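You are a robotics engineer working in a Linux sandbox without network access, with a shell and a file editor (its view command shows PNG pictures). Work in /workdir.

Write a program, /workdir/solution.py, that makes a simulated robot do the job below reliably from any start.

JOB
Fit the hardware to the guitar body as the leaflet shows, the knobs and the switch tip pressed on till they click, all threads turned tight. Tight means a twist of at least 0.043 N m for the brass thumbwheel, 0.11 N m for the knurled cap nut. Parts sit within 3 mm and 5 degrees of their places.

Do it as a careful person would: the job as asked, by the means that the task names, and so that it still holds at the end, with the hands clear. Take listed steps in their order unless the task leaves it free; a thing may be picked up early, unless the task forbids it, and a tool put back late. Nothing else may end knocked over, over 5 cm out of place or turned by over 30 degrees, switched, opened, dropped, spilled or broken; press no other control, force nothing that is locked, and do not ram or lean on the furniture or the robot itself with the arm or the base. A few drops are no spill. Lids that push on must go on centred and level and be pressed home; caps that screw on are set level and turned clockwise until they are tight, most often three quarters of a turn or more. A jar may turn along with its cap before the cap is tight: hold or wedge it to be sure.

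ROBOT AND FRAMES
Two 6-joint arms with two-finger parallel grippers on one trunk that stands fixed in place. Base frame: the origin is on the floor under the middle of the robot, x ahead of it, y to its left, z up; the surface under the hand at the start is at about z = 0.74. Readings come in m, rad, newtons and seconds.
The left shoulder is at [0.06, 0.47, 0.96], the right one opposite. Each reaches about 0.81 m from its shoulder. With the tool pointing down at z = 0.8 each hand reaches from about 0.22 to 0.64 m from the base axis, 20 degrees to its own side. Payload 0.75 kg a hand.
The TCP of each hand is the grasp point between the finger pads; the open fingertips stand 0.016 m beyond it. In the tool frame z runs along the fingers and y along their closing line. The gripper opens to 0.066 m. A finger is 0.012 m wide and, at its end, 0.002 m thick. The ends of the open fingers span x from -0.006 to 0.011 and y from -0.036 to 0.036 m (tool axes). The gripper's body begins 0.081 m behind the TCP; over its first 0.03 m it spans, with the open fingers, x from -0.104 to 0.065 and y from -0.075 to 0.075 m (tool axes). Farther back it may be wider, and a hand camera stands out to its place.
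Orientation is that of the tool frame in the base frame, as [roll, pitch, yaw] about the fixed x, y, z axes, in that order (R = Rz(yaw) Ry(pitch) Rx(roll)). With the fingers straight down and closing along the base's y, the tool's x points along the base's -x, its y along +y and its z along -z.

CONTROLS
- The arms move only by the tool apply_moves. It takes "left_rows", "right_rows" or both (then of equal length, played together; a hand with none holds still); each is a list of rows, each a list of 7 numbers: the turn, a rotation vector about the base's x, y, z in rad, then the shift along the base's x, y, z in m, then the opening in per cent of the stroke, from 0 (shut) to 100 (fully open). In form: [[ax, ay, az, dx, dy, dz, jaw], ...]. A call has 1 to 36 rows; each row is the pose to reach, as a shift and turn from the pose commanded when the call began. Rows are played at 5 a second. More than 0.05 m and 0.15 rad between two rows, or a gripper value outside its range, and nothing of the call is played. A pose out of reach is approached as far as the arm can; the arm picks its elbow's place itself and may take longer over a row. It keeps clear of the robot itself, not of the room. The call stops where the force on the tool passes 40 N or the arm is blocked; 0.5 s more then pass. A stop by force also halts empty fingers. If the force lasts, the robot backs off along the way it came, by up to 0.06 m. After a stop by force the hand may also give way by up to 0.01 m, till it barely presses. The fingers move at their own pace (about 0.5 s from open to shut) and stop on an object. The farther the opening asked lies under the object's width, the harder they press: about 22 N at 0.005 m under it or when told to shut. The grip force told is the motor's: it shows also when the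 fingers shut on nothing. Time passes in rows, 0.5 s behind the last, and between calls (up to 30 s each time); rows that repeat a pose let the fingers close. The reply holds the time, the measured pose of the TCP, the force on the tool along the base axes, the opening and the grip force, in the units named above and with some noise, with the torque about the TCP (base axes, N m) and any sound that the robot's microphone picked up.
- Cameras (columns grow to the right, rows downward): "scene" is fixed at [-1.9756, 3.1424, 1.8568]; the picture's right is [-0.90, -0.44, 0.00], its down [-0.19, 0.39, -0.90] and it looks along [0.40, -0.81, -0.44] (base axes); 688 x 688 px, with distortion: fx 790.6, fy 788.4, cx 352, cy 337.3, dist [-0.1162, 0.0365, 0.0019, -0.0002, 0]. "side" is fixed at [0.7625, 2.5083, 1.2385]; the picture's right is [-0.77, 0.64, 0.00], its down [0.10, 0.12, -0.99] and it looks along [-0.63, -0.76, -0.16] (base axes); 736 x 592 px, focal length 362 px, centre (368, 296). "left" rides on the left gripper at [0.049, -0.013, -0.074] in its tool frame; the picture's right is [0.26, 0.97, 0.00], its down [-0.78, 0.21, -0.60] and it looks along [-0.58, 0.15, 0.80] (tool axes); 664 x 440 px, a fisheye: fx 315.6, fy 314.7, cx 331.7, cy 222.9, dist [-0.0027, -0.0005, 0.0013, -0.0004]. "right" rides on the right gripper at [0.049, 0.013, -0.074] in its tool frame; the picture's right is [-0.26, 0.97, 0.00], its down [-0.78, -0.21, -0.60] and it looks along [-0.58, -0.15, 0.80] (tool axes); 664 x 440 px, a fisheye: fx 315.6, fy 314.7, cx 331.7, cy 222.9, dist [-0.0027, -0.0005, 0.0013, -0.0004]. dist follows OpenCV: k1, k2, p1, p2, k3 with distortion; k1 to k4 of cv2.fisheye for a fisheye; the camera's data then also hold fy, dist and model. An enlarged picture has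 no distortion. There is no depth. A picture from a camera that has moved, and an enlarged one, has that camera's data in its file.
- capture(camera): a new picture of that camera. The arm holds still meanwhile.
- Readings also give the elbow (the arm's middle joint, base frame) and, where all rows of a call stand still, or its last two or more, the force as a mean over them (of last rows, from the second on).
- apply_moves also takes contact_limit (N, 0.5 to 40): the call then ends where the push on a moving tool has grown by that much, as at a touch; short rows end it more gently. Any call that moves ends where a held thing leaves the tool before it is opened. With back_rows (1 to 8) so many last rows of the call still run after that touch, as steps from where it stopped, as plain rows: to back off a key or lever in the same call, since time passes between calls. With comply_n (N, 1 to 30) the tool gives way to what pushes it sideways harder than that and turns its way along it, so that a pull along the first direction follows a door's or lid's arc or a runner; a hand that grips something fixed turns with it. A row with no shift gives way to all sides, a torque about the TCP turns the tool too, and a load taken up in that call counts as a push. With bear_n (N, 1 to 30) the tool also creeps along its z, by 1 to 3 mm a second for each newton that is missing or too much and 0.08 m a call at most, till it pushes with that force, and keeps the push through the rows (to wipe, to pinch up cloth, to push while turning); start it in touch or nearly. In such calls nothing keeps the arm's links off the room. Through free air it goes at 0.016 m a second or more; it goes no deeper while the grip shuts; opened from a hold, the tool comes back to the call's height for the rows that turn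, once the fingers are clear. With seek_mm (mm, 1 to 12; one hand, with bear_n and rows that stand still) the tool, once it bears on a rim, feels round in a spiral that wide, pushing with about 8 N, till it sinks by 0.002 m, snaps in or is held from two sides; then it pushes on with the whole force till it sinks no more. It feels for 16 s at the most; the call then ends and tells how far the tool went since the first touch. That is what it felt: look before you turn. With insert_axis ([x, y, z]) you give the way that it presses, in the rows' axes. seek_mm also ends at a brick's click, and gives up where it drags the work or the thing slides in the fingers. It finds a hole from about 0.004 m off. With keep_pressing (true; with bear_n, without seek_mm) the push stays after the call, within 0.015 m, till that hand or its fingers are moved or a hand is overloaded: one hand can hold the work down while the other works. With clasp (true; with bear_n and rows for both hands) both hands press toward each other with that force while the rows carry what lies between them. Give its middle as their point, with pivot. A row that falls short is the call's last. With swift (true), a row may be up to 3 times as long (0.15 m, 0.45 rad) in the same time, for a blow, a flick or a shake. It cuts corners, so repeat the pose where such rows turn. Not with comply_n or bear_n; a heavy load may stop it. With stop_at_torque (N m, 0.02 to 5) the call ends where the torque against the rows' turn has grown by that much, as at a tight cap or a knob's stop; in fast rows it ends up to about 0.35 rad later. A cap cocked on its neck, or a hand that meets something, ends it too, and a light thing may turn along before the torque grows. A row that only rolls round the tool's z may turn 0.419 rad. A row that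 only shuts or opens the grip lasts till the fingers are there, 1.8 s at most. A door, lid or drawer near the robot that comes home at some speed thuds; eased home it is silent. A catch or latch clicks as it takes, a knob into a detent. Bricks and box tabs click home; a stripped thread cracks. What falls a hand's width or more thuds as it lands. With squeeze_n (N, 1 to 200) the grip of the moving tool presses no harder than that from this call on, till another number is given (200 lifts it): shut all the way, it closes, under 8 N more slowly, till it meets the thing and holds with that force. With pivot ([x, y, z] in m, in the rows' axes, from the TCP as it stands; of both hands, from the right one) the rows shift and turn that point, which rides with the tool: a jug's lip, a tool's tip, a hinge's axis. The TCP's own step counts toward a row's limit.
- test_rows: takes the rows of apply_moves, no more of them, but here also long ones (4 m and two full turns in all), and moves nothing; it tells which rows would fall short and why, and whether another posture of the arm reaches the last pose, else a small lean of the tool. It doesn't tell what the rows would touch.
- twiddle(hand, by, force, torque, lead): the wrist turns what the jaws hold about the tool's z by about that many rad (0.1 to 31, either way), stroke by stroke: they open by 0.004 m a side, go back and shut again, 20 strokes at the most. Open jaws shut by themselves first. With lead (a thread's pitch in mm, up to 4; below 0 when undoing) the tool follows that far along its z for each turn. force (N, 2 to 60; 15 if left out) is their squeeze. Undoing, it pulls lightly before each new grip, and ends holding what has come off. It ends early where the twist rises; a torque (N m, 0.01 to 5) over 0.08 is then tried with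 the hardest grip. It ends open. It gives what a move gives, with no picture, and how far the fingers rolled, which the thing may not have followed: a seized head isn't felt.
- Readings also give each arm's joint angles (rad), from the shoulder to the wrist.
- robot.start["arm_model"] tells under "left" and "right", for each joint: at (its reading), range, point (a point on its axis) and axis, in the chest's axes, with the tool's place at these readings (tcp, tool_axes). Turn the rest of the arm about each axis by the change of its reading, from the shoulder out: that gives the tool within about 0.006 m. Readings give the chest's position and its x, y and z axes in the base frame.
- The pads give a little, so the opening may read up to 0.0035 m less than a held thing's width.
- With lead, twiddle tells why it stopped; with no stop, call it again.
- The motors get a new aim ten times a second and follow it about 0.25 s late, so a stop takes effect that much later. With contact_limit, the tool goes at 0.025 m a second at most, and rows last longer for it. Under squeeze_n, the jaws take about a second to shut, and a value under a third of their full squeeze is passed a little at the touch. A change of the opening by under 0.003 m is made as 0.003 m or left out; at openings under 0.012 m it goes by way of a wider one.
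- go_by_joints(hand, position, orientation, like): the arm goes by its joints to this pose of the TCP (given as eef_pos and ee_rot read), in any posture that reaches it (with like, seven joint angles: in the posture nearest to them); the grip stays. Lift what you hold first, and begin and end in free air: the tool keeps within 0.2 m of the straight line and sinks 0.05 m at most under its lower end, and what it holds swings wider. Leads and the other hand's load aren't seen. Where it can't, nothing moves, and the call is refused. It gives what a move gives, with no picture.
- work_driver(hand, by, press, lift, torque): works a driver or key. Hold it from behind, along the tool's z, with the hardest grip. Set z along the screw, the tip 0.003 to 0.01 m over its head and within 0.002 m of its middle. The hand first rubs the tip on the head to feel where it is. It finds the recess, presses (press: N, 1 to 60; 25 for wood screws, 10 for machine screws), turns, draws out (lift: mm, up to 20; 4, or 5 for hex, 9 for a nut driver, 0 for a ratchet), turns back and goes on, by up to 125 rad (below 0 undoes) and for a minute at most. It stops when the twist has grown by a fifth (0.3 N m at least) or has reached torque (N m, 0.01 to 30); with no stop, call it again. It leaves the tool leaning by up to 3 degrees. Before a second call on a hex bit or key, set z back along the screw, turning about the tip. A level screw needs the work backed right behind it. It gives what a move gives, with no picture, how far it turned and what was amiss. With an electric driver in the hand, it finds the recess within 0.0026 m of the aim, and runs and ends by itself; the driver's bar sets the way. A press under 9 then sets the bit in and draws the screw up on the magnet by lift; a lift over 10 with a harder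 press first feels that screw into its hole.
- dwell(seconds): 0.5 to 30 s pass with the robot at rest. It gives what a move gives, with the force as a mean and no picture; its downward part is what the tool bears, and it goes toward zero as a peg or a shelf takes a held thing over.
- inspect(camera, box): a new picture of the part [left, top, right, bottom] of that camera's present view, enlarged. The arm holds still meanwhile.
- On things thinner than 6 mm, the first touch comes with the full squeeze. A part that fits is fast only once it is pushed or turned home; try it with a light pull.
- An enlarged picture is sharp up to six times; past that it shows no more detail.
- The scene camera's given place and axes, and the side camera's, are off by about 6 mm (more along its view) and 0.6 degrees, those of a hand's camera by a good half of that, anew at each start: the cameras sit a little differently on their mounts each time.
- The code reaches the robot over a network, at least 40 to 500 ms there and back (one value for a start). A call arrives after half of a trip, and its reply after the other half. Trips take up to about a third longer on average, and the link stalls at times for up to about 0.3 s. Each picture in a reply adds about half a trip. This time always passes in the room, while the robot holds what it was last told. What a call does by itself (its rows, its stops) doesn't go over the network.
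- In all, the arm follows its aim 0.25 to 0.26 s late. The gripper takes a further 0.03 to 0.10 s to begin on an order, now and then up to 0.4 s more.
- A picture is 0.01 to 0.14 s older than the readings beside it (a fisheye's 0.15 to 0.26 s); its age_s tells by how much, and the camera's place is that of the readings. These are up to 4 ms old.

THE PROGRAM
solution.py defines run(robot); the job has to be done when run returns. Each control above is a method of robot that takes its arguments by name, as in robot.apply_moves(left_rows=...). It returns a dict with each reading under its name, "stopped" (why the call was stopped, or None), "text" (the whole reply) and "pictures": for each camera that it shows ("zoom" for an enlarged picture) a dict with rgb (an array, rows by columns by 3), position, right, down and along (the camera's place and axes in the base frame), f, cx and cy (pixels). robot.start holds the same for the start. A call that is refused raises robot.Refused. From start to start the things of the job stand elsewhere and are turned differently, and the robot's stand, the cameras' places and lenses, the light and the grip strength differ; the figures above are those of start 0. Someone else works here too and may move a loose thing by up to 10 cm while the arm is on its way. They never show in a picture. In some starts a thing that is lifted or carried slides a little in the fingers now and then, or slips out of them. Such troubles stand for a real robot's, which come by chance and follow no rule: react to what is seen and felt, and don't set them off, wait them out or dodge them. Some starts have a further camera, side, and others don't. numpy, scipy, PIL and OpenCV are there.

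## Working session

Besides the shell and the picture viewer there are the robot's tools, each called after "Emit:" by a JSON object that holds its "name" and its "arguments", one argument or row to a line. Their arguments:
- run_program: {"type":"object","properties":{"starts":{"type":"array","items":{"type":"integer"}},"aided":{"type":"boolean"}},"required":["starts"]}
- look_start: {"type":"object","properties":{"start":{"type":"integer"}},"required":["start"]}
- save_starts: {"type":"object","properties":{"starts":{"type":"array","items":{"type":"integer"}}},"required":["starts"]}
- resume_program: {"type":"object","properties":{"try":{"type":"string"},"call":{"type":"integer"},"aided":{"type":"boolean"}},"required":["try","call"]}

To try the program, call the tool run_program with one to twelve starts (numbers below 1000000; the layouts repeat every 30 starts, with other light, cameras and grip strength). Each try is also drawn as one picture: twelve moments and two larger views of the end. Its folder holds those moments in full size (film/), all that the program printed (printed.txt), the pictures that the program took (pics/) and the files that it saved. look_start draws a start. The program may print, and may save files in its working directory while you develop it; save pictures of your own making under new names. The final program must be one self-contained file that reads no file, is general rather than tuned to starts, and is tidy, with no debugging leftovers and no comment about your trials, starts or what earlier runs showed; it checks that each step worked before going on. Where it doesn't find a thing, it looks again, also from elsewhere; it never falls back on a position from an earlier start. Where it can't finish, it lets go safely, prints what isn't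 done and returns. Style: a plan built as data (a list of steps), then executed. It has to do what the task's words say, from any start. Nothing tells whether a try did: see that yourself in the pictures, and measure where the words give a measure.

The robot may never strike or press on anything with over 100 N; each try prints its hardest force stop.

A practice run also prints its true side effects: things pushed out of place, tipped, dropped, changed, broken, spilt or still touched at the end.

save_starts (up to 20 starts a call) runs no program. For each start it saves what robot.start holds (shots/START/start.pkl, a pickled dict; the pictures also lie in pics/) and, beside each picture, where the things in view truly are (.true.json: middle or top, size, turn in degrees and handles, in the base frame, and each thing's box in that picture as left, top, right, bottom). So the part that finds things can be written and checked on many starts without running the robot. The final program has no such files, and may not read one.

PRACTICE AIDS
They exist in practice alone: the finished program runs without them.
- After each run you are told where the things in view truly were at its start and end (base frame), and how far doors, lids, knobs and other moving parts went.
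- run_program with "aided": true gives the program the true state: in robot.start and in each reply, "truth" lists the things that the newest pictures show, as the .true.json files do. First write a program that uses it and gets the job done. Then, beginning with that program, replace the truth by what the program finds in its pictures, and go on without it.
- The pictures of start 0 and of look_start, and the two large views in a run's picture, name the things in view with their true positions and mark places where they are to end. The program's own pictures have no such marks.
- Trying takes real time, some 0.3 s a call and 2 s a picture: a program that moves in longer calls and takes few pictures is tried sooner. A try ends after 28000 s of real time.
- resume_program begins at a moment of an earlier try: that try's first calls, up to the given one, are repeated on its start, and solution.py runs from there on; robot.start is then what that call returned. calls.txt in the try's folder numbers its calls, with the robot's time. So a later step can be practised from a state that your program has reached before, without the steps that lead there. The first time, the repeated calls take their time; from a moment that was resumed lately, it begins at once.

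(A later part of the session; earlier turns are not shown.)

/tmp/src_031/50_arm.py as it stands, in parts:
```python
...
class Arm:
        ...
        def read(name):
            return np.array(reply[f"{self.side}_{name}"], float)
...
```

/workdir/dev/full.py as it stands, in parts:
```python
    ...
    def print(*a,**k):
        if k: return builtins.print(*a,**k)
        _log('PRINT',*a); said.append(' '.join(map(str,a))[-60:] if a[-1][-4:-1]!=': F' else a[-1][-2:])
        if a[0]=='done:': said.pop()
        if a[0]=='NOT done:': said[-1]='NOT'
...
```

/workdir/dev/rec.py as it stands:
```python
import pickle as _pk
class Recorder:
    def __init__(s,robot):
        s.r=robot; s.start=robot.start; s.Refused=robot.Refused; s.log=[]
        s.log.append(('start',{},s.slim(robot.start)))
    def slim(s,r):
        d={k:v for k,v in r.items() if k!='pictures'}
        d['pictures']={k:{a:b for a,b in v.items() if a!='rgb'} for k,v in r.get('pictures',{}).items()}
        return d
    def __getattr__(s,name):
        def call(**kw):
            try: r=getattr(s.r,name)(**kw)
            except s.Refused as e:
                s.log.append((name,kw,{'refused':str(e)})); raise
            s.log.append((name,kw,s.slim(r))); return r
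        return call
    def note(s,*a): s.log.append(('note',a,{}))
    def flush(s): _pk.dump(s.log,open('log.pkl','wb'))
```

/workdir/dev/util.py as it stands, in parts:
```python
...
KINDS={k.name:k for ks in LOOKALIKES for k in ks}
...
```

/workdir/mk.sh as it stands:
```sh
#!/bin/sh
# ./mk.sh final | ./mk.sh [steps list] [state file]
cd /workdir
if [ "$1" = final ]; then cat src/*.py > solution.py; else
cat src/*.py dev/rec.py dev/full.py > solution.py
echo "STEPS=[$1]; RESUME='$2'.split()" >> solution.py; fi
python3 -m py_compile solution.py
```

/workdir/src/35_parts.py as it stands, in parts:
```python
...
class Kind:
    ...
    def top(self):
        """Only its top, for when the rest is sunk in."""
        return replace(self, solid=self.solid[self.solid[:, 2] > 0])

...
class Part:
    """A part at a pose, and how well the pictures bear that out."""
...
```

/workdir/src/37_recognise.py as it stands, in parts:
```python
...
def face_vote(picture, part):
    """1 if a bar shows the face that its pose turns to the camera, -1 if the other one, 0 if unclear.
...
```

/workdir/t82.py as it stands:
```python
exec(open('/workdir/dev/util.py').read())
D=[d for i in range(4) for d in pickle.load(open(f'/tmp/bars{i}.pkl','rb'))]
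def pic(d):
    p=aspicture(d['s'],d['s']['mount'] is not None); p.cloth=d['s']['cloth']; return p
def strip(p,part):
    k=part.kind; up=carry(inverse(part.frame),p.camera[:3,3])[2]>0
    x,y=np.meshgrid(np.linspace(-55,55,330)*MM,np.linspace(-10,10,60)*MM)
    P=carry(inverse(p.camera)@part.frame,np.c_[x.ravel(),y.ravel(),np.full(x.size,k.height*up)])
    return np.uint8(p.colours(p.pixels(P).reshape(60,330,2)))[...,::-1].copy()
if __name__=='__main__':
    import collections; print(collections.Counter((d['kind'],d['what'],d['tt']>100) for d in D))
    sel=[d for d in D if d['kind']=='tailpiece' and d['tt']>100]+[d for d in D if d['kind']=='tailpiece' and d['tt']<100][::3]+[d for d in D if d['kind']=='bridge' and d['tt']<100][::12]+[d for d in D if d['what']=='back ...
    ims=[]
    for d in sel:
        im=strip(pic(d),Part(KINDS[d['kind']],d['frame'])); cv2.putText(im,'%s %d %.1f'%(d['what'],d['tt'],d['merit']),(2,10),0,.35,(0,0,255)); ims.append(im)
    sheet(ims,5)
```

```bash
cd /workdir; sed -n 1,40p solution.py; sed -n 2130,2614p solution.py
```

```text
"""Fit the hardware to the guitar body, following the leaflet.

All lengths are in metres unless they are multiplied by MM; poses are 4 x 4 matrices.
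"""
from contextlib import suppress
from dataclasses import dataclass, replace
from itertools import islice, product
from typing import Callable

import cv2
import numpy as np
from scipy.ndimage import gaussian_filter1d
from scipy.spatial.transform import Rotation

MM = 0.001
DEG = np.pi / 180
X, Y, Z = np.eye(3)
DOWN = np.diag([-1.0, 1.0, -1.0])
TABLE_Z = 0.74


class Trouble(Exception):
    """A step did not work out."""


class Stuck(Trouble):
    """A part that was to be lifted sits fast on its pin."""


# ---------------------------------------------------------------- geometry

def unit(v):
    v = np.asarray(v, float)
    return v / np.maximum(np.linalg.norm(v, axis=-1, keepdims=True), 1e-12)


def norm(v):
    return float(np.linalg.norm(v))


SWING_AREA = 0.015   # the greater, the less a towed guitar swings round
PROBE = 5.5 * MM     # how far past a mouth a part is aimed while it feels for it
HOME = 1.8 * MM      # how much too high a fitted part may seem to sit
WRIST_SWING = 2.8
EMPTY_WIDTH = 13 * MM     # fingers that shut farther have no thumbwheel or nut between them


def get_ready(bench, step):
    """Calibrate the cameras and the arms, and chart the table."""
    for arm in bench.arms.values():
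        arm.jump(pose((0.27, -0.38 * arm.mirror, 0.98), DOWN))
        arm.grip(STROKE, 2)
        picture = arm.look()
        arm.cloth, picture.blockers = cloth_tone(picture), []
        arm.mount = calibrate_mount(picture, arm.mount, STROKE)
    bench.use("right")
    bench.search_guitar()
    bench.study_guitar()
    bench.use("left")
    bench.study_guitar()
    pictures = bench.survey()
    bench.use("right")
    bench.scene.update(pictures + bench.survey(), complete=True)


def towed_through(guitar):
    """The cells that the guitar sweeps when it is towed by its handle to the work place."""
    swept = np.zeros(GRID_X.shape, bool)
    handle, yaw = carry(guitar, HANDLE.place)[:2], yaw_of(guitar)
    way = (WORK_PLACE - handle) / 12
    for _ in range(13):
        frame = flat_pose(*handle, 0, yaw) @ pose(-HANDLE.place)
        swept |= footprint(placed(BODY_OUTLINE, frame), 25 * MM)
        lever = handle - frame[:2, 3]
        handle, yaw = handle + way, yaw + (lever[0] * way[1] - lever[1] * way[0]) / SWING_AREA
    return swept


def bring_guitar_near(bench, step):
    """Tow the guitar by a bridge post to where a hand can stand upright over each of its threads."""
    for _ in range(4):
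        bench.use("right")
        bench.study_guitar(GUITAR_VIEWS[1:2])
        if norm(carry(bench.tracker.guitar, HANDLE.place)[:2] - WORK_PLACE) < 15 * MM:
            bench.kept_clear[:] = False
            return
        bench.kept_clear = towed_through(bench.tracker.guitar)
        bench.clear(bench.kept_clear)
        arm = bench.use("right")

        def grasp(guitar):
            post = carry(guitar, HANDLE.place + Z * 3.5 * MM)
            way = WORK_PLACE - post[:2]
            azimuth = arm.bearing(post) + wrap(2 * (np.arctan2(way[0], -way[1]) - arm.bearing(post))) / 2
            return arm.fingertips_at(post, azimuth)

        arm.jaw = 24 * MM
        arm.travel(arm.drawn_in(raised(grasp(bench.tracker.guitar), 35 * MM)))
        guitar = bench.glance_at_guitar()
        if guitar is None:
            continue
        tool = grasp(guitar)
        arm.settle(tool, 1.5 * MM, 1 * MM)
        arm.grip(0)
        goal = pose(np.r_[WORK_PLACE - carry(guitar, HANDLE.place)[:2], 0]) @ tool
        lead = np.zeros(3)
        for _ in range(4):
            miss = arm.move(pose(lead) @ goal, 8 * MM)[:3] - lead
            if norm(miss[:2]) < 6 * MM or arm.width < 2 * MM or arm.reply["stopped"]:
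                break
            lead = np.clip(lead + miss * (1, 1, 0.5), -40 * MM, 40 * MM)
        bench.let_go(20 * MM)
        bench.search_guitar()
    raise Trouble("the guitar body can't be brought within reach")


def lowest_in_hand(bench, step):
    """The pose to which the fingers take the step's part."""
    return raised(bench.tracker.guitar @ step.seat, step.let_go)


def fetch(bench, step):
    """Get the step's part into the hand that fits it, held so that it can be put in its place."""
    arm = bench.arms[step.kind.side]

    def fitting_grasp(part):
        aloft = part.middle[2] > TABLE_Z + part.kind.middle[2] + 5 * MM
        propped = part.kind in (NUT, KNOB, TIP) and aloft and len(bench.scene.floors_at(part)) > 1
        if part.tilt > 10 * DEG or propped:
            return None
        room = Room(bench.scene.heights(part))
        grasps = islice(room.grasps(arm, part, bench.failed_grasps, lambda grasp: (
            abs(grasp.lean) <= step.lean and grasp.offset < 10 * MM and abs(grasp.askew(part)) < DEG)), 20)
        for spare, grasp in product((12 * MM, 6 * MM), grasps):
            grasp.pad_x = PAD_X if step.lean else 1 * MM
            held = grasp.held(part, grasp.tool(part))
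            if next(room.spins(arm, held, lowest_in_hand(bench, step), spare), None) is not None:
                return grasp
        return None

    for _ in range(8):
        bench.clear(footprint(shadow(Part(step.kind, bench.tracker.guitar @ step.seat).solid), 10 * MM))
        part = bench.find(step.kind, fitting_grasp)
        grasp = fitting_grasp(part)
        if grasp is None:
            bench.restage(part)
            continue
        bench.use(arm.side)
        if bench.pick(part, grasp):
            return
    raise Trouble(f"the {step.kind.name} can't be picked up")


def line_up(bench, step):
    """Hold the part over its place. Returns the tool pose for each depth of the part's foot in it."""
    arm = bench.arm
    room = Room(bench.scene.heights())
    spin = next((spin for spare in (6 * MM, 1 * MM)
                 for spin in room.spins(arm, arm.held, lowest_in_hand(bench, step), spare)), None)
    if spin is None:
        raise Trouble(f"the {step.kind.name} sits badly in the fingers")

    def tool_at(guitar, depth):
        entry = raised(step.seat, step.entry - step.seat[2, 3] - depth)
        tool = guitar @ entry @ flat_pose(0, 0, 0, spin) @ inverse(arm.held.frame)
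        if step.lean:
            return tool
        foot = carry(tool, arm.held.frame[:3, 3])
        tool = pose(rotation=turn_onto(tool[:3, 2], -guitar[:3, 2]) @ tool[:3, :3])
        return pose(foot - carry(tool, arm.held.frame[:3, 3])) @ tool

    for height in (18 * MM, 70 * MM):
        arm.travel(arm.drawn_in(tool_at(bench.tracker.guitar, -height)))
        bench.look_in_hand()
        guitar = bench.glance_at_guitar()
        if guitar is not None:
            return lambda depth: tool_at(guitar, depth)
    raise Trouble("the guitar body is not where it was")


def depth_in(arm, tool_at):
    """How far the held part's foot is below the mouth of its place."""
    foot = arm.held.frame[:3, 3]
    return (carry(tool_at(0), foot) - carry(arm.tool, foot))[2]


def rub(arm, tool, radii):
    """Circle round a pose that lies beyond what the held part touches, once for each radius."""
    middle = carry(tool, arm.held.frame[:3, 3])
    angles = np.arange(1, 8 * len(radii) + 1) * np.pi / 4
    radii = np.repeat(radii, 8)
    places = middle + radii[:, None] * circle(0, 1, angles)
    wag = 0 if arm.held.kind.round else 0.35 / arm.held.kind.half_length
    yaws = wag * radii * np.sin(angles * 0.375)
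    arm.follow([flat_pose(*place, yaw) @ pose(-middle) @ tool for place, yaw in zip(places, yaws)],
               keen=0.001)


def is_in(arm, tool_at, step):
    """Whether the held part is past the mouth of its place."""
    return depth_in(arm, tool_at) > min(0.5 * PROBE, 0.4 * step.depth)


def let_down(arm, tool_at, depth):
    """Lower a part that is past the mouth of its place, wiggling it where it binds."""
    for beyond in np.array([1.5, 3.5, 6]) * MM:
        arm.move(tool_at(depth + beyond), 3 * MM)
        if depth_in(arm, tool_at) > depth - 2.5 * MM:
            return True
        rub(arm, tool_at(depth + beyond), [1 * MM])
    arm.move(tool_at(depth + 3.5 * MM), 3 * MM)
    return depth_in(arm, tool_at) > 0.55 * depth


def insert(bench, step):
    """Feel the held part into the mouth of its place and let it down as far as it goes without force."""
    arm = bench.arm
    for attempt in range(5):
        tool_at = line_up(bench, step)
        arm.settle(tool_at(-3.5 * MM), 0.5 * MM, 1.5 * MM)
        arm.move(tool_at(PROBE), 2.5 * MM)
        for radii in np.array([(1, 1.5), (2, 2.5), (3, 3.5), (4, 4.5)])[:4 if attempt else 3] * MM:
            if not is_in(arm, tool_at, step):
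                rub(arm, tool_at(PROBE), radii)
        if is_in(arm, tool_at, step) and let_down(arm, tool_at, step.depth):
            return tool_at
        arm.move(tool_at(-10 * MM), 5 * MM)
    raise Trouble(f"the {step.kind.name} won't go into its place")


def seen_at_seat(bench, step):
    """How high over its place the step's part is seen from where the hand is; infinite if it is not."""
    arm = bench.arm
    guitar = bench.glance_at_guitar(Part(step.kind, bench.tracker.guitar @ step.seat))
    seat = (bench.tracker.guitar if guitar is None else guitar) @ step.seat
    picture = arm.look(Part(step.kind, seat).surroundings(10 * MM))
    shown = step.kind.top() if step.seat[2, 3] < 0 else step.kind
    sight = flat_pose(0, 0, 0, np.arctan2(*(seat - arm.camera)[1::-1, 3]))
    doubt = (np.array([0.03, 0.8, 3]) * MM, 0.5 * DEG)
    lifts = np.arange(0, step.entry - step.seat[2, 3] + 1 * MM, 2.5 * MM)
    part = max((refined(picture, Part(shown, raised(seat, lift)), doubt, sight) for lift in lifts),
               key=lambda part: part.merit)
    off = (inverse(seat) @ part.frame)[:3, 3]
    upright = angle_between(part.frame[:3, 2], seat[:3, 2]) < 4 * DEG and face_vote(picture, part) >= 0
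    return off[2] if part.merit > 0.5 and norm(off[:2]) < 2 * MM and upright else np.inf


def height_at_seat(bench, step):
    """How high over its place the step's part sits. If it seems not to be home, look from aside, too."""
    arm = bench.arm
    arm.grip(STROKE, 2)
    height = seen_at_seat(bench, step)
    part = Part(step.kind, bench.tracker.guitar @ step.seat)
    for tool in bench.from_aside(part, arm.bearing(part.middle), LEANS[LEANS > 20 * DEG]):
        if height > HOME:
            arm.travel(bench.hover(tool))
            height = min(height, seen_at_seat(bench, step))
    return height


def sign_off(bench, step, home):
    """Count a part as fitted if it is home."""
    if not home:
        raise Trouble(f"the {step.kind.name} is not home")
    bench.scene.forget(carry(bench.tracker.guitar, step.seat[:3, 3]))
    bench.tracker.fitted.append(Part(step.kind, step.seat))


def look_if_left_on(bench, step):
    """Note a part that a mishap has left at its place, where wide pictures may not show it."""
    arm = bench.use(step.kind.side)
    seat = bench.tracker.guitar @ step.seat
    top = carry(seat, Z * step.kind.height)
    arm.travel(bench.hover(arm.fingertips_at(top, arm.bearing(top))))
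    height = height_at_seat(bench, step)
    bench.scene.forget(top)
    if height < np.inf:
        part = Part(step.kind, raised(seat, height))
        spins_freely = step.kind is WHEEL and height < HOME     # as it does when it is upside down
        bench.scene.enter(part.turned_over() if spins_freely else part)
    else:
        cocked = raised(seat, step.entry - step.seat[2, 3] - min(step.depth, 9 * MM))
        bench.examine(Part(step.kind, cocked), least=GOOD_MERIT)


def push_till_click(arm, tool):
    """Press straight down to a pose's height, harder and harder, until a click is heard. Then ease off."""
    arm.heard, start = "", arm.tool
    for force in (6, 10, 14, 18, 22, 26):
        arm.move(raised(start, arm.tool[2, 3] - start[2, 3] - 3 * MM), press=force)
        if arm.clicked or arm.tool[2, 3] < tool[2, 3] - 5 * MM or arm.force[2] > 30 or arm.reply["stopped"]:
            break
    arm.grip(arm.jaw, 2)
    return arm.clicked


def press_from_above(bench, step, height):
    """Press with shut fingers on a part that sits at a height over its place. Tells if it is home then."""
    arm = bench.arm
    top = carry(bench.tracker.guitar @ step.seat, Z * (step.kind.height + step.kind.crest))
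    tool = arm.fingertips_at(top, arm.bearing(top))
    arm.travel(arm.drawn_in(raised(tool, HOVER)))
    arm.grip(0)
    arm.settle(raised(tool, 4 * MM + max(0, height)), 0.6 * MM)
    arm.move(raised(tool, height - 1 * MM), 3 * MM)
    clicked = push_till_click(arm, tool)
    arm.move(arm.drawn_in(raised(tool, HOVER)))
    return clicked or height_at_seat(bench, step) < HOME


def set_in(bench, step):
    """Lower a part onto its pins or into its cavity."""
    fetch(bench, step)
    insert(bench, step)
    bench.let_go()
    height = height_at_seat(bench, step)
    sign_off(bench, step, height < HOME or (height < np.inf and press_from_above(bench, step, height)))


def press_on(bench, step):
    """Put a part on its shaft and press it until it clicks."""
    clicked = False
    with suppress(Stuck):
        fetch(bench, step)
        arm = bench.arm
        arm.heard = ""
        tool_at = insert(bench, step)
        clicked = arm.clicked or push_till_click(arm, tool_at(step.entry - step.seat[2, 3]))
        if not clicked:
            bench.look_in_hand()
            if not is_in(arm, tool_at, step):
                raise Trouble(f"the {step.kind.name} missed its shaft")
        bench.let_go()
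    if not clicked:
        height = height_at_seat(bench, step)
        clicked = height < np.inf and press_from_above(bench, step, height)
    sign_off(bench, step, clicked)


def roll(arm, joints, angle, pace, **options):
    """Turn only the wrist, to an angle, with the other joints aimed at the given readings."""
    angles = np.linspace(arm.joints[5], angle, int(abs(angle - arm.joints[5]) / pace) + 2)[1:]
    arm.play([arm.aim(np.r_[joints[:5], value], 0) for value in angles], **options)


def start_thread(bench, step):
    """Set the held part on a thread's end and give it a first turn, until a light pull shows it is on."""
    arm = bench.arm
    for _ in range(5):
        tool_at = line_up(bench, step)
        roll(arm, arm.joints, -WRIST_SWING, 0.4)
        foot = carry(tool_at(0), arm.held.frame[:3, 3])
        start = pose(rotation=turn_onto(arm.tool[:3, 2], tool_at(0)[:3, 2]) @ arm.tool[:3, :3])
        start = pose(foot - carry(start, arm.held.frame[:3, 3])) @ start
        arm.settle(raised(start, 3.5 * MM), 0.5 * MM, 1.5 * MM)
        arm.move(raised(start, -PROBE), 2.5 * MM)
        rub(arm, raised(start, -PROBE), np.array([1.0, 1.5]) * MM)
        centred = pose((*foot[:2], start[2, 3] - PROBE), start)
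        roll(arm, arm.joints_for(centred, arm.joints), WRIST_SWING, 0.25)
        if arm.holds_fast():
            return
        arm.move(raised(arm.tool, 10 * MM))
    raise Trouble(f"the {step.kind.name} won't take on its thread")


def stroke(arm, axis, torque, slow):
    """Grip what stands on an upright axis and turn it clockwise, at most until it resists with a torque.

    In a slow stroke it lies in the middle of the pads, where it can't roll out of them."""
    start, end, pace = (0.0, 1.1, 0.05) if slow else (-WRIST_SWING, WRIST_SWING, 0.2)
    roll(arm, arm.joints_for(leaning(axis, 0, arm.bearing(axis))), start, 0.4)
    tool = pose(axis, turn_onto(arm.tool[:3, 2], -Z) @ arm.tool[:3, :3]) @ pose(-X * 2.5 * MM * slow)
    arm.settle(tool, 1.2 * MM, 1 * MM, tries=4)
    joints = arm.joints_for(tool, arm.joints)
    arm.jaw = 0
    arm.play([arm.aim(joints, 0)] * 3)
    if arm.width > EMPTY_WIDTH:
        roll(arm, joints, end, pace, stop_at_torque=torque)
    return "torque" in (arm.reply["stopped"] or "")


def turn_tight(bench, step, torque, snug):
    """Turn a part on its thread until it has twice resisted with a torque. Returns whether it has.

    Fast strokes run it down; once it is snug, slow ones follow."""
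    arm = bench.use(step.kind.side)
    opening = 2 * step.kind.half_width + 11 * MM
    hub = np.r_[step.seat[:2, 3], step.fingertips + FINGER_TIP]
    axis = carry(bench.tracker.guitar, hub)
    arm.travel(raised(leaning(axis, 0, arm.bearing(axis)), HOVER))
    guitar = bench.glance_at_guitar()
    if guitar is not None:
        axis = carry(guitar, hub)
    arm.jaw = opening
    arm.move(leaning(axis, 0, arm.bearing(axis)), 10 * MM)
    slow_strokes, stops = 3 * snug, 0
    for _ in range(13):
        resisted = stroke(arm, axis, torque, slow_strokes > 0)
        gripped = arm.width > EMPTY_WIDTH
        arm.grip(opening, 2)
        stops = resisted + (stops if slow_strokes > 0 else 0)
        slow_strokes = 3 if resisted else slow_strokes - 1
        if stops == 2 or not gripped:
            break
    arm.move(raised(arm.tool, HOVER), 10 * MM)
    return stops == 2


def screw_on(bench, step):
    """Put a part on its thread and turn it tight, with some torque to spare."""
    with suppress(Stuck):
        fetch(bench, step)
        (insert if step.depth > PROBE else start_thread)(bench, step)
        bench.let_go()
    height = np.inf
    for again, spare in enumerate((0.03, 0.03, 0.03, 0.015, 0.015)):
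        tight = turn_tight(bench, step, step.torque + spare, height < HOME)
        height = height_at_seat(bench, step)
        spins_freely = step.kind is WHEEL and again
        if height == np.inf or (height < HOME and (tight or spins_freely)):
            break
    sign_off(bench, step, tight and height < HOME)


# ---------------------------------------------------------------- the plan

TRIES = 8


@dataclass
class Step:
    """One step. Heights are those over the guitar's top face."""
    title: str
    action: Callable
    kind: Kind = None
    seat: np.ndarray = None     # the fitted part's pose in the guitar's frame
    entry: float = 0.0          # the height at which its foot meets the pin or cavity
    depth: float = 0.0          # how far it goes in from there without force
    lean: float = 30 * DEG      # the most that the hand may lean with it
    fingertips: float = 0.0     # the fingertips' height while they turn it
    torque: float = 0.0         # the twist at which it is tight
    let_go: float = 0.0         # how far over its seat it still is when the fingers let it go


def on_pins(title, action, kind, names, height, depth, **more):
    """The step for a part whose foot ends at a height on the named pins. Its figures are in mm."""
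    middle = np.mean([PINS[name].place for name in names], 0)
    seat = pose(middle + Z * height * MM)
    return Step(title, action, kind, seat, PINS[names[0]].height, depth * MM, **more)


def in_cavity(kind, name):
    seat = pose(CAVITIES[name] - Z * CAVITY_DEPTH)
    return Step(f"{kind.name} into the {name}", set_in, kind, seat, depth=11 * MM)


POSTS, STUDS = ("near post", "far post"), ("near stud", "far stud")
PLAN = [
    Step("look over the table", get_ready),
    Step("bring the guitar body within reach", bring_guitar_near),
    *(on_pins(f"thumbwheel onto the {post}", screw_on, WHEEL, [post], 1.3, 13,
              fingertips=3 * MM, torque=0.043) for post in POSTS),
    on_pins("bridge onto the posts", set_in, BRIDGE, POSTS, 8.7, 10),
    on_pins("tailpiece onto the studs", set_in, TAILPIECE, STUDS, 4.8, 19),
    *(on_pins(f"cap nut onto the {stud}", screw_on, NUT, [stud], 16.5, 1.5, lean=0.0,
              fingertips=21.5 * MM, torque=0.11, let_go=4 * MM) for stud in STUDS),
    in_cavity(CREAM_PICKUP, "neck cavity"),
    in_cavity(BLACK_PICKUP, "bridge cavity"),
    *(on_pins(f"knob onto the {shaft}", press_on, KNOB, [shaft], 3.4, 9)
      for shaft in ("first shaft", "second shaft")),
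    on_pins("switch tip onto the lever", press_on, TIP, ["lever"], 13.6, 3.7),
]


def recover(bench, step):
    """After a mishap: put down what is held, and look at the guitar and the loose parts anew."""
    arm = bench.arm
    if arm is None:
        return
    with suppress(Stuck):
        if arm.held:
            bench.leave_if_stuck()
            arm.rise()
            bench.put_down()
        else:
            bench.let_go()
    arm.grip(STROKE, 2)
    bench.study_guitar(GUITAR_VIEWS[:2])
    if step.kind:
        bench.scene.update(bench.survey())
        look_if_left_on(bench, step)


def carry_out(bench, step):
    """Do a step, trying again after mishaps. Returns whether it is done."""
    for attempt in range(TRIES):
        try:
            if attempt:
                recover(bench, step)
            step.action(bench, step)
            return True
        except bench.mishaps as trouble:
            print(f"{step.title}: {trouble}")
    return False


def stand_down(bench):
    """Let go of what is held, on the table if that can be done, and take the hands away."""
    for way_out in (bench.put_down, bench.let_go):
        if bench.arm and bench.arm.held:
            with suppress(*bench.mishaps):
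                way_out()
    for arm in bench.arms.values():
        with suppress(*bench.mishaps):
            bench.park(arm)


def run(robot):
    bench = Bench(robot)
    left = list(PLAN)
    while left and carry_out(bench, left[0]):
        print("done:", left.pop(0).title)
    stand_down(bench)
    for step in left:
        print("NOT done:", step.title)
```

```bash
cd /workdir; ./mk.sh final; cp solution.py /tmp/final_035.py; rm -rf /tmp/src_035; cp -r src /tmp/src_035; cat dev/util.py | head -40; ls -t /tmp/t*.py dev/t*.py t*.py 2>/dev/null | head -8; grep -l face_vote /tmp/*.py dev/*.py *.py 2>/dev/null; python3 -m pyflakes solution.py 2>&1 | head
```

```text
import pickle, json, glob, os, sys, time
for _f in sorted(glob.glob('/workdir/src/*.py')): exec(compile(open(_f).read(),_f,'exec'))
np.set_printoptions(suppress=True,linewidth=170,precision=3)
def loadlog(run):
    L=pickle.load(open(f'/workdir/runs/{run}/log.pkl','rb'))
    files={}
    for f in sorted(glob.glob(f'/workdir/runs/{run}/pics/*.png'),key=lambda f:int(os.path.basename(f).split('_')[0])):
        files.setdefault(f.split('_')[-1][:-4],[]).append(f)
    cnt={}
    for name,kw,r in L:
        for k,p in r.get('pictures',{}).items():
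            i=cnt.get(k,0); cnt[k]=i+1
            if i<len(files.get(k,[])): p['file']=files[k][i]
    return L
def withrgb(p):
    p=dict(p); p['rgb']=cv2.imread(p['file'])[:,:,::-1]; return p
def campose(p): return pose(p['position'],Rotation.from_matrix(np.array([p['right'],p['down'],p['along']]).T).as_matrix())
def readpose(r,h): return pose(r[h+'_eef_pos'],Rotation.from_euler('xyz',r[h+'_ee_rot']).as_matrix())
def overlay(pic,items=(),sc=1,rot=True,text=None,rad=14):
    im=cv2.resize(np.clip(pic.image[:,:,::-1],0,255).astype(np.uint8),None,fx=sc,fy=sc,interpolation=cv2.INTER_CUBIC if sc>1 else cv2.INTER_AREA)
    for uv,col in items:
        for u in uv:
            if np.abs(u).max()<5000: cv2.circle(im,tuple(np.round(((u+.5)*sc-.5)*16).astype(int).tolist()),rad,col,-1,cv2.LINE_AA,4)
    if rot: im=np.ascontiguousarray(im[::-1,::-1])
    if text: cv2.putText(im,text,(4,14),0,.45,(0,255,255),1,cv2.LINE_AA)
    return im
def edge_overlay(pic,edges,frame,**kw):
    keep,px,_=project_edges(pic,edges.seen_from(frame))
    return overlay(pic,[(px[keep],(0,255,0)),(px[~keep],(255,0,0))],**kw)
def sheet(ims,cols,out='/tmp/a.png'):
    h=max(i.shape[0] for i in ims);w=max(i.shape[1] for i in ims)
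    ims=[cv2.copyMakeBorder(i,0,h-i.shape[0],0,w-i.shape[1],0) for i in ims]
    ims+=[np.zeros_like(ims[0])]*(-len(ims)%cols)
    cv2.imwrite(out,np.vstack([np.hstack(ims[i:i+cols]) for i in range(0,len(ims),cols)]))

def shots(run):
    L=loadlog(run); out=[]
    for i,(n,a,r) in enumerate(L):
        if n=='note' and a[0]=='picture':
            j=i-1
t91.py
t90.py
t89.py
t88.py
t87.py
t86.py
t85.py
t84.py
/tmp/edit1.py
/tmp/final_035.py
dev/fake.py
solution.py
t85.py
t90.py
t91.py
python3.13: No module named pyflakes
```

```bash
cd /workdir; cat t91.py; echo ------; cat t85.py; echo -----; sed -n 40,70p dev/util.py; grep -n "def top" -A8 solution.py
```

```text
exec(open('/workdir/t82.py').read().split("if __name__")[0])
rng=np.random.default_rng(1)
sel=[d for d in D if d['what']=='table' and d['tt']>100]+[d for d in D if d['what']=='table' and d['kind']=='bridge' and 0<=d['tt']<3 and d['frame'][2,3]<.76][::5]
for d in sel:
    p=pic(d); k=KINDS[d['kind']]; t=Part(k,d['frame']); fl=.74 if t.middle[2]<.77 else .782
    g=Part(k,flat_pose(*(t.middle[:2]+rng.normal(0,.002,2)),fl,t.heading+rng.normal(0,.03)))
    r=readings(p,g,[fl]); q=r[0]; back=[x.merit for x in r if x.tilt>2.5]
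    print(d['run'],d['call'],d['tt'],q.kind.name,'tilt %.0f m %.2f vote %d best on back %.2f'%(np.degrees(q.tilt),q.merit,face_vote(p,q),max(back+[0])),flush=True)
------
__name__='x'
exec(open('/workdir/dev/fake.py').read())
face_vote=lambda p,q:0
ALL=list(PLAN)
PLAN=[ALL[i] for i in(0,1,4,5)]
def upset(parts,rng):
    for p in parts:
        if p.kind.crest: p.frame=p.kind.resting(p.middle,p.frame[:3,:3]@turn(X*DEG*rng.choice([1,-1])*p.kind.upset),.74)
for n in sys.argv[1:]: trial(int(n),upset)
-----
            j=i-1
            while L[j][0]=='note': j-=1
            r=L[j][2]; d=dict(a[1]); d.update(run=run,i=j,data=r['pictures'].get('zoom') or r['pictures'][d['side']],truth=r.get('truth')); out.append(d)
    return out
def aspicture(d,fingers=True):
    return Picture(withrgb(d['data']),d['camera'],[carry(inverse(d['mount']),s) for s in finger_solids(d['width'])] if fingers else [])

KINDS={k.name:k for ks in LOOKALIKES for k in ks}
def lp(d): return d and Part(KINDS[d[0]],d[1],d[2])
def shot(run,call):
    d=[s for s in shots(run) if s['call']==call][0]; p=aspicture(d); p.cloth=d['cloth']; return d,p
def part_overlay(p,part,**kw):
    f=inverse(p.camera)@part.frame
    return edge_overlay(p,part.kind.edges(f),f,**kw)
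def restore(run,i):
    s=pickle.load(open(f'/workdir/runs/{run}/state{i}.pkl','rb'))
    S=s['start']
    for p in S['pictures'].values(): p['rgb']=np.zeros((440,664,3))
    class R: start=S; Refused=Exception
    b=Bench(R)
    for k,d in s['arms'].items(): b.arms[k].__dict__.update(d)
    b.arm=b.arms.get(s['arm']); b.tracker.__dict__.update(s['tr']); b.scene.__dict__.update(s['scene']); b.__dict__.update(s['bench'])
    b.tracker.fitted=[lp(p) for p in s['fitted']]; b.scene.loose=[lp(p) for p in s['loose']]
    return b
def arm_at(b,L,s):
    a=b.arms[s['side']]; j=s['i']
    while 'right_eef_pos' not in L[j][2]: j-=1
    a.note(L[j][2]); a.mount=s['mount']; a.cloth=s['cloth']; return a
def gtrue(s):
    G=[t for t in s['truth'] or [] if t['name']=='guitar body']
    if G: G=G[0]; return flat_pose(G['centre'][0],G['centre'][1],.782,np.radians(G['yaw']+90))@pose((.003,-.018,0))
622:    def top(self):
623-        """Only its top, for when the rest is sunk in."""
624-        return replace(self, solid=self.solid[self.solid[:, 2] > 0])
625-
626-    def attitudes(self, yaw, uneven):
627-        """The ways in which it can come to rest, upright ones first. On uneven ground it may be cocked."""
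628-        if self.round:
629-            return ([np.eye(3)] + [turn(X * np.pi)] * (self is not WHEEL)
630-                    + [turn(Z * angle) @ turn(Y * tilt * DEG) for angle in around(12)
--
722:    def toppled(self):
723-        """As it lies once it is let go on the table: a long part that stands on one end falls flat."""
724-        if self.kind.round or abs(self.frame[2, 0]) < 0.7:
725-            return self
726-        end, up = min(self.solid, key=lambda point: point[2]), self.frame[:3, 0] * self.frame[2, 0]
727-        flat = self.seen_from(pose(end, turn_onto(up, up * (1, 1, 0))) @ pose(-end))
728-        return replace(self, frame=self.kind.resting(flat.middle, flat.frame[:3, :3], TABLE_Z))
729-
730-    def shifted(self):
```

```bash
cd /workdir; cat t82.py | head -30; cat > t92.py <<'E'
exec(open('/workdir/t82.py').read().split("if __name__")[0])
from collections import Counter
print(Counter((d['what'],d['kind']) for d in D))
C=Counter()
for d in D:
    p=pic(d); t=Part(KINDS[d['kind']],d['frame'])
    C[(d['what'],d['kind'],'back' if d['tt']>100 else 'up',face_vote(p,t))]+=1
print(C)
for k in KINDS.values(): print(k.name,face_vote(p,Part(k,t.frame)),face_vote(p,Part(k.top(),t.frame)))
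E
OMP_NUM_THREADS=1 timeout 200 python3 t92.py
```

```text
exec(open('/workdir/dev/util.py').read())
D=[d for i in range(4) for d in pickle.load(open(f'/tmp/bars{i}.pkl','rb'))]
def pic(d):
    p=aspicture(d['s'],d['s']['mount'] is not None); p.cloth=d['s']['cloth']; return p
def strip(p,part):
    k=part.kind; up=carry(inverse(part.frame),p.camera[:3,3])[2]>0
    x,y=np.meshgrid(np.linspace(-55,55,330)*MM,np.linspace(-10,10,60)*MM)
    P=carry(inverse(p.camera)@part.frame,np.c_[x.ravel(),y.ravel(),np.full(x.size,k.height*up)])
    return np.uint8(p.colours(p.pixels(P).reshape(60,330,2)))[...,::-1].copy()
if __name__=='__main__':
    import collections; print(collections.Counter((d['kind'],d['what'],d['tt']>100) for d in D))
    sel=[d for d in D if d['kind']=='tailpiece' and d['tt']>100]+[d for d in D if d['kind']=='tailpiece' and d['tt']<100][::3]+[d for d in D if d['kind']=='bridge' and d['tt']<100][::12]+[d for d in D if d['what']=='back'][::2]
    ims=[]
    for d in sel:
        im=strip(pic(d),Part(KINDS[d['kind']],d['frame'])); cv2.putText(im,'%s %d %.1f'%(d['what'],d['tt'],d['merit']),(2,10),0,.35,(0,0,255)); ims.append(im)
    sheet(ims,5)
Counter({('table', 'bridge'): 106, ('hand', 'bridge'): 80, ('table', 'tailpiece'): 79, ('hand', 'tailpiece'): 51, ('seat', 'bridge'): 27, ('seat', 'tailpiece'): 25, ('back', 'bridge'): 20})
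Counter({('table', 'bridge', 'up', 1): 106, ('hand', 'bridge', 'up', 0): 80, ('table', 'tailpiece', 'up', 1): 77, ('hand', 'tailpiece', 'up', 0): 50, ('seat', 'bridge', 'up', 1): 27, ('seat', 'tailpiece', 'up', 1): 24, ('back', 'bridge', 'back', -1): 14, ('back', 'bridge', 'back', 1): 6, ('table', 'tailpiece', 'back', -1): 2, ('seat', 'tailpiece', 'back', -1): 1, ('hand', 'tailpiece', 'back', 0): 1})
cream pickup 0 0
black pickup 0 0
tailpiece -1 -1
bridge -1 -1
knob 0 0
thumbwheel 0 0
cap nut 0 0
switch tip 0 0
```

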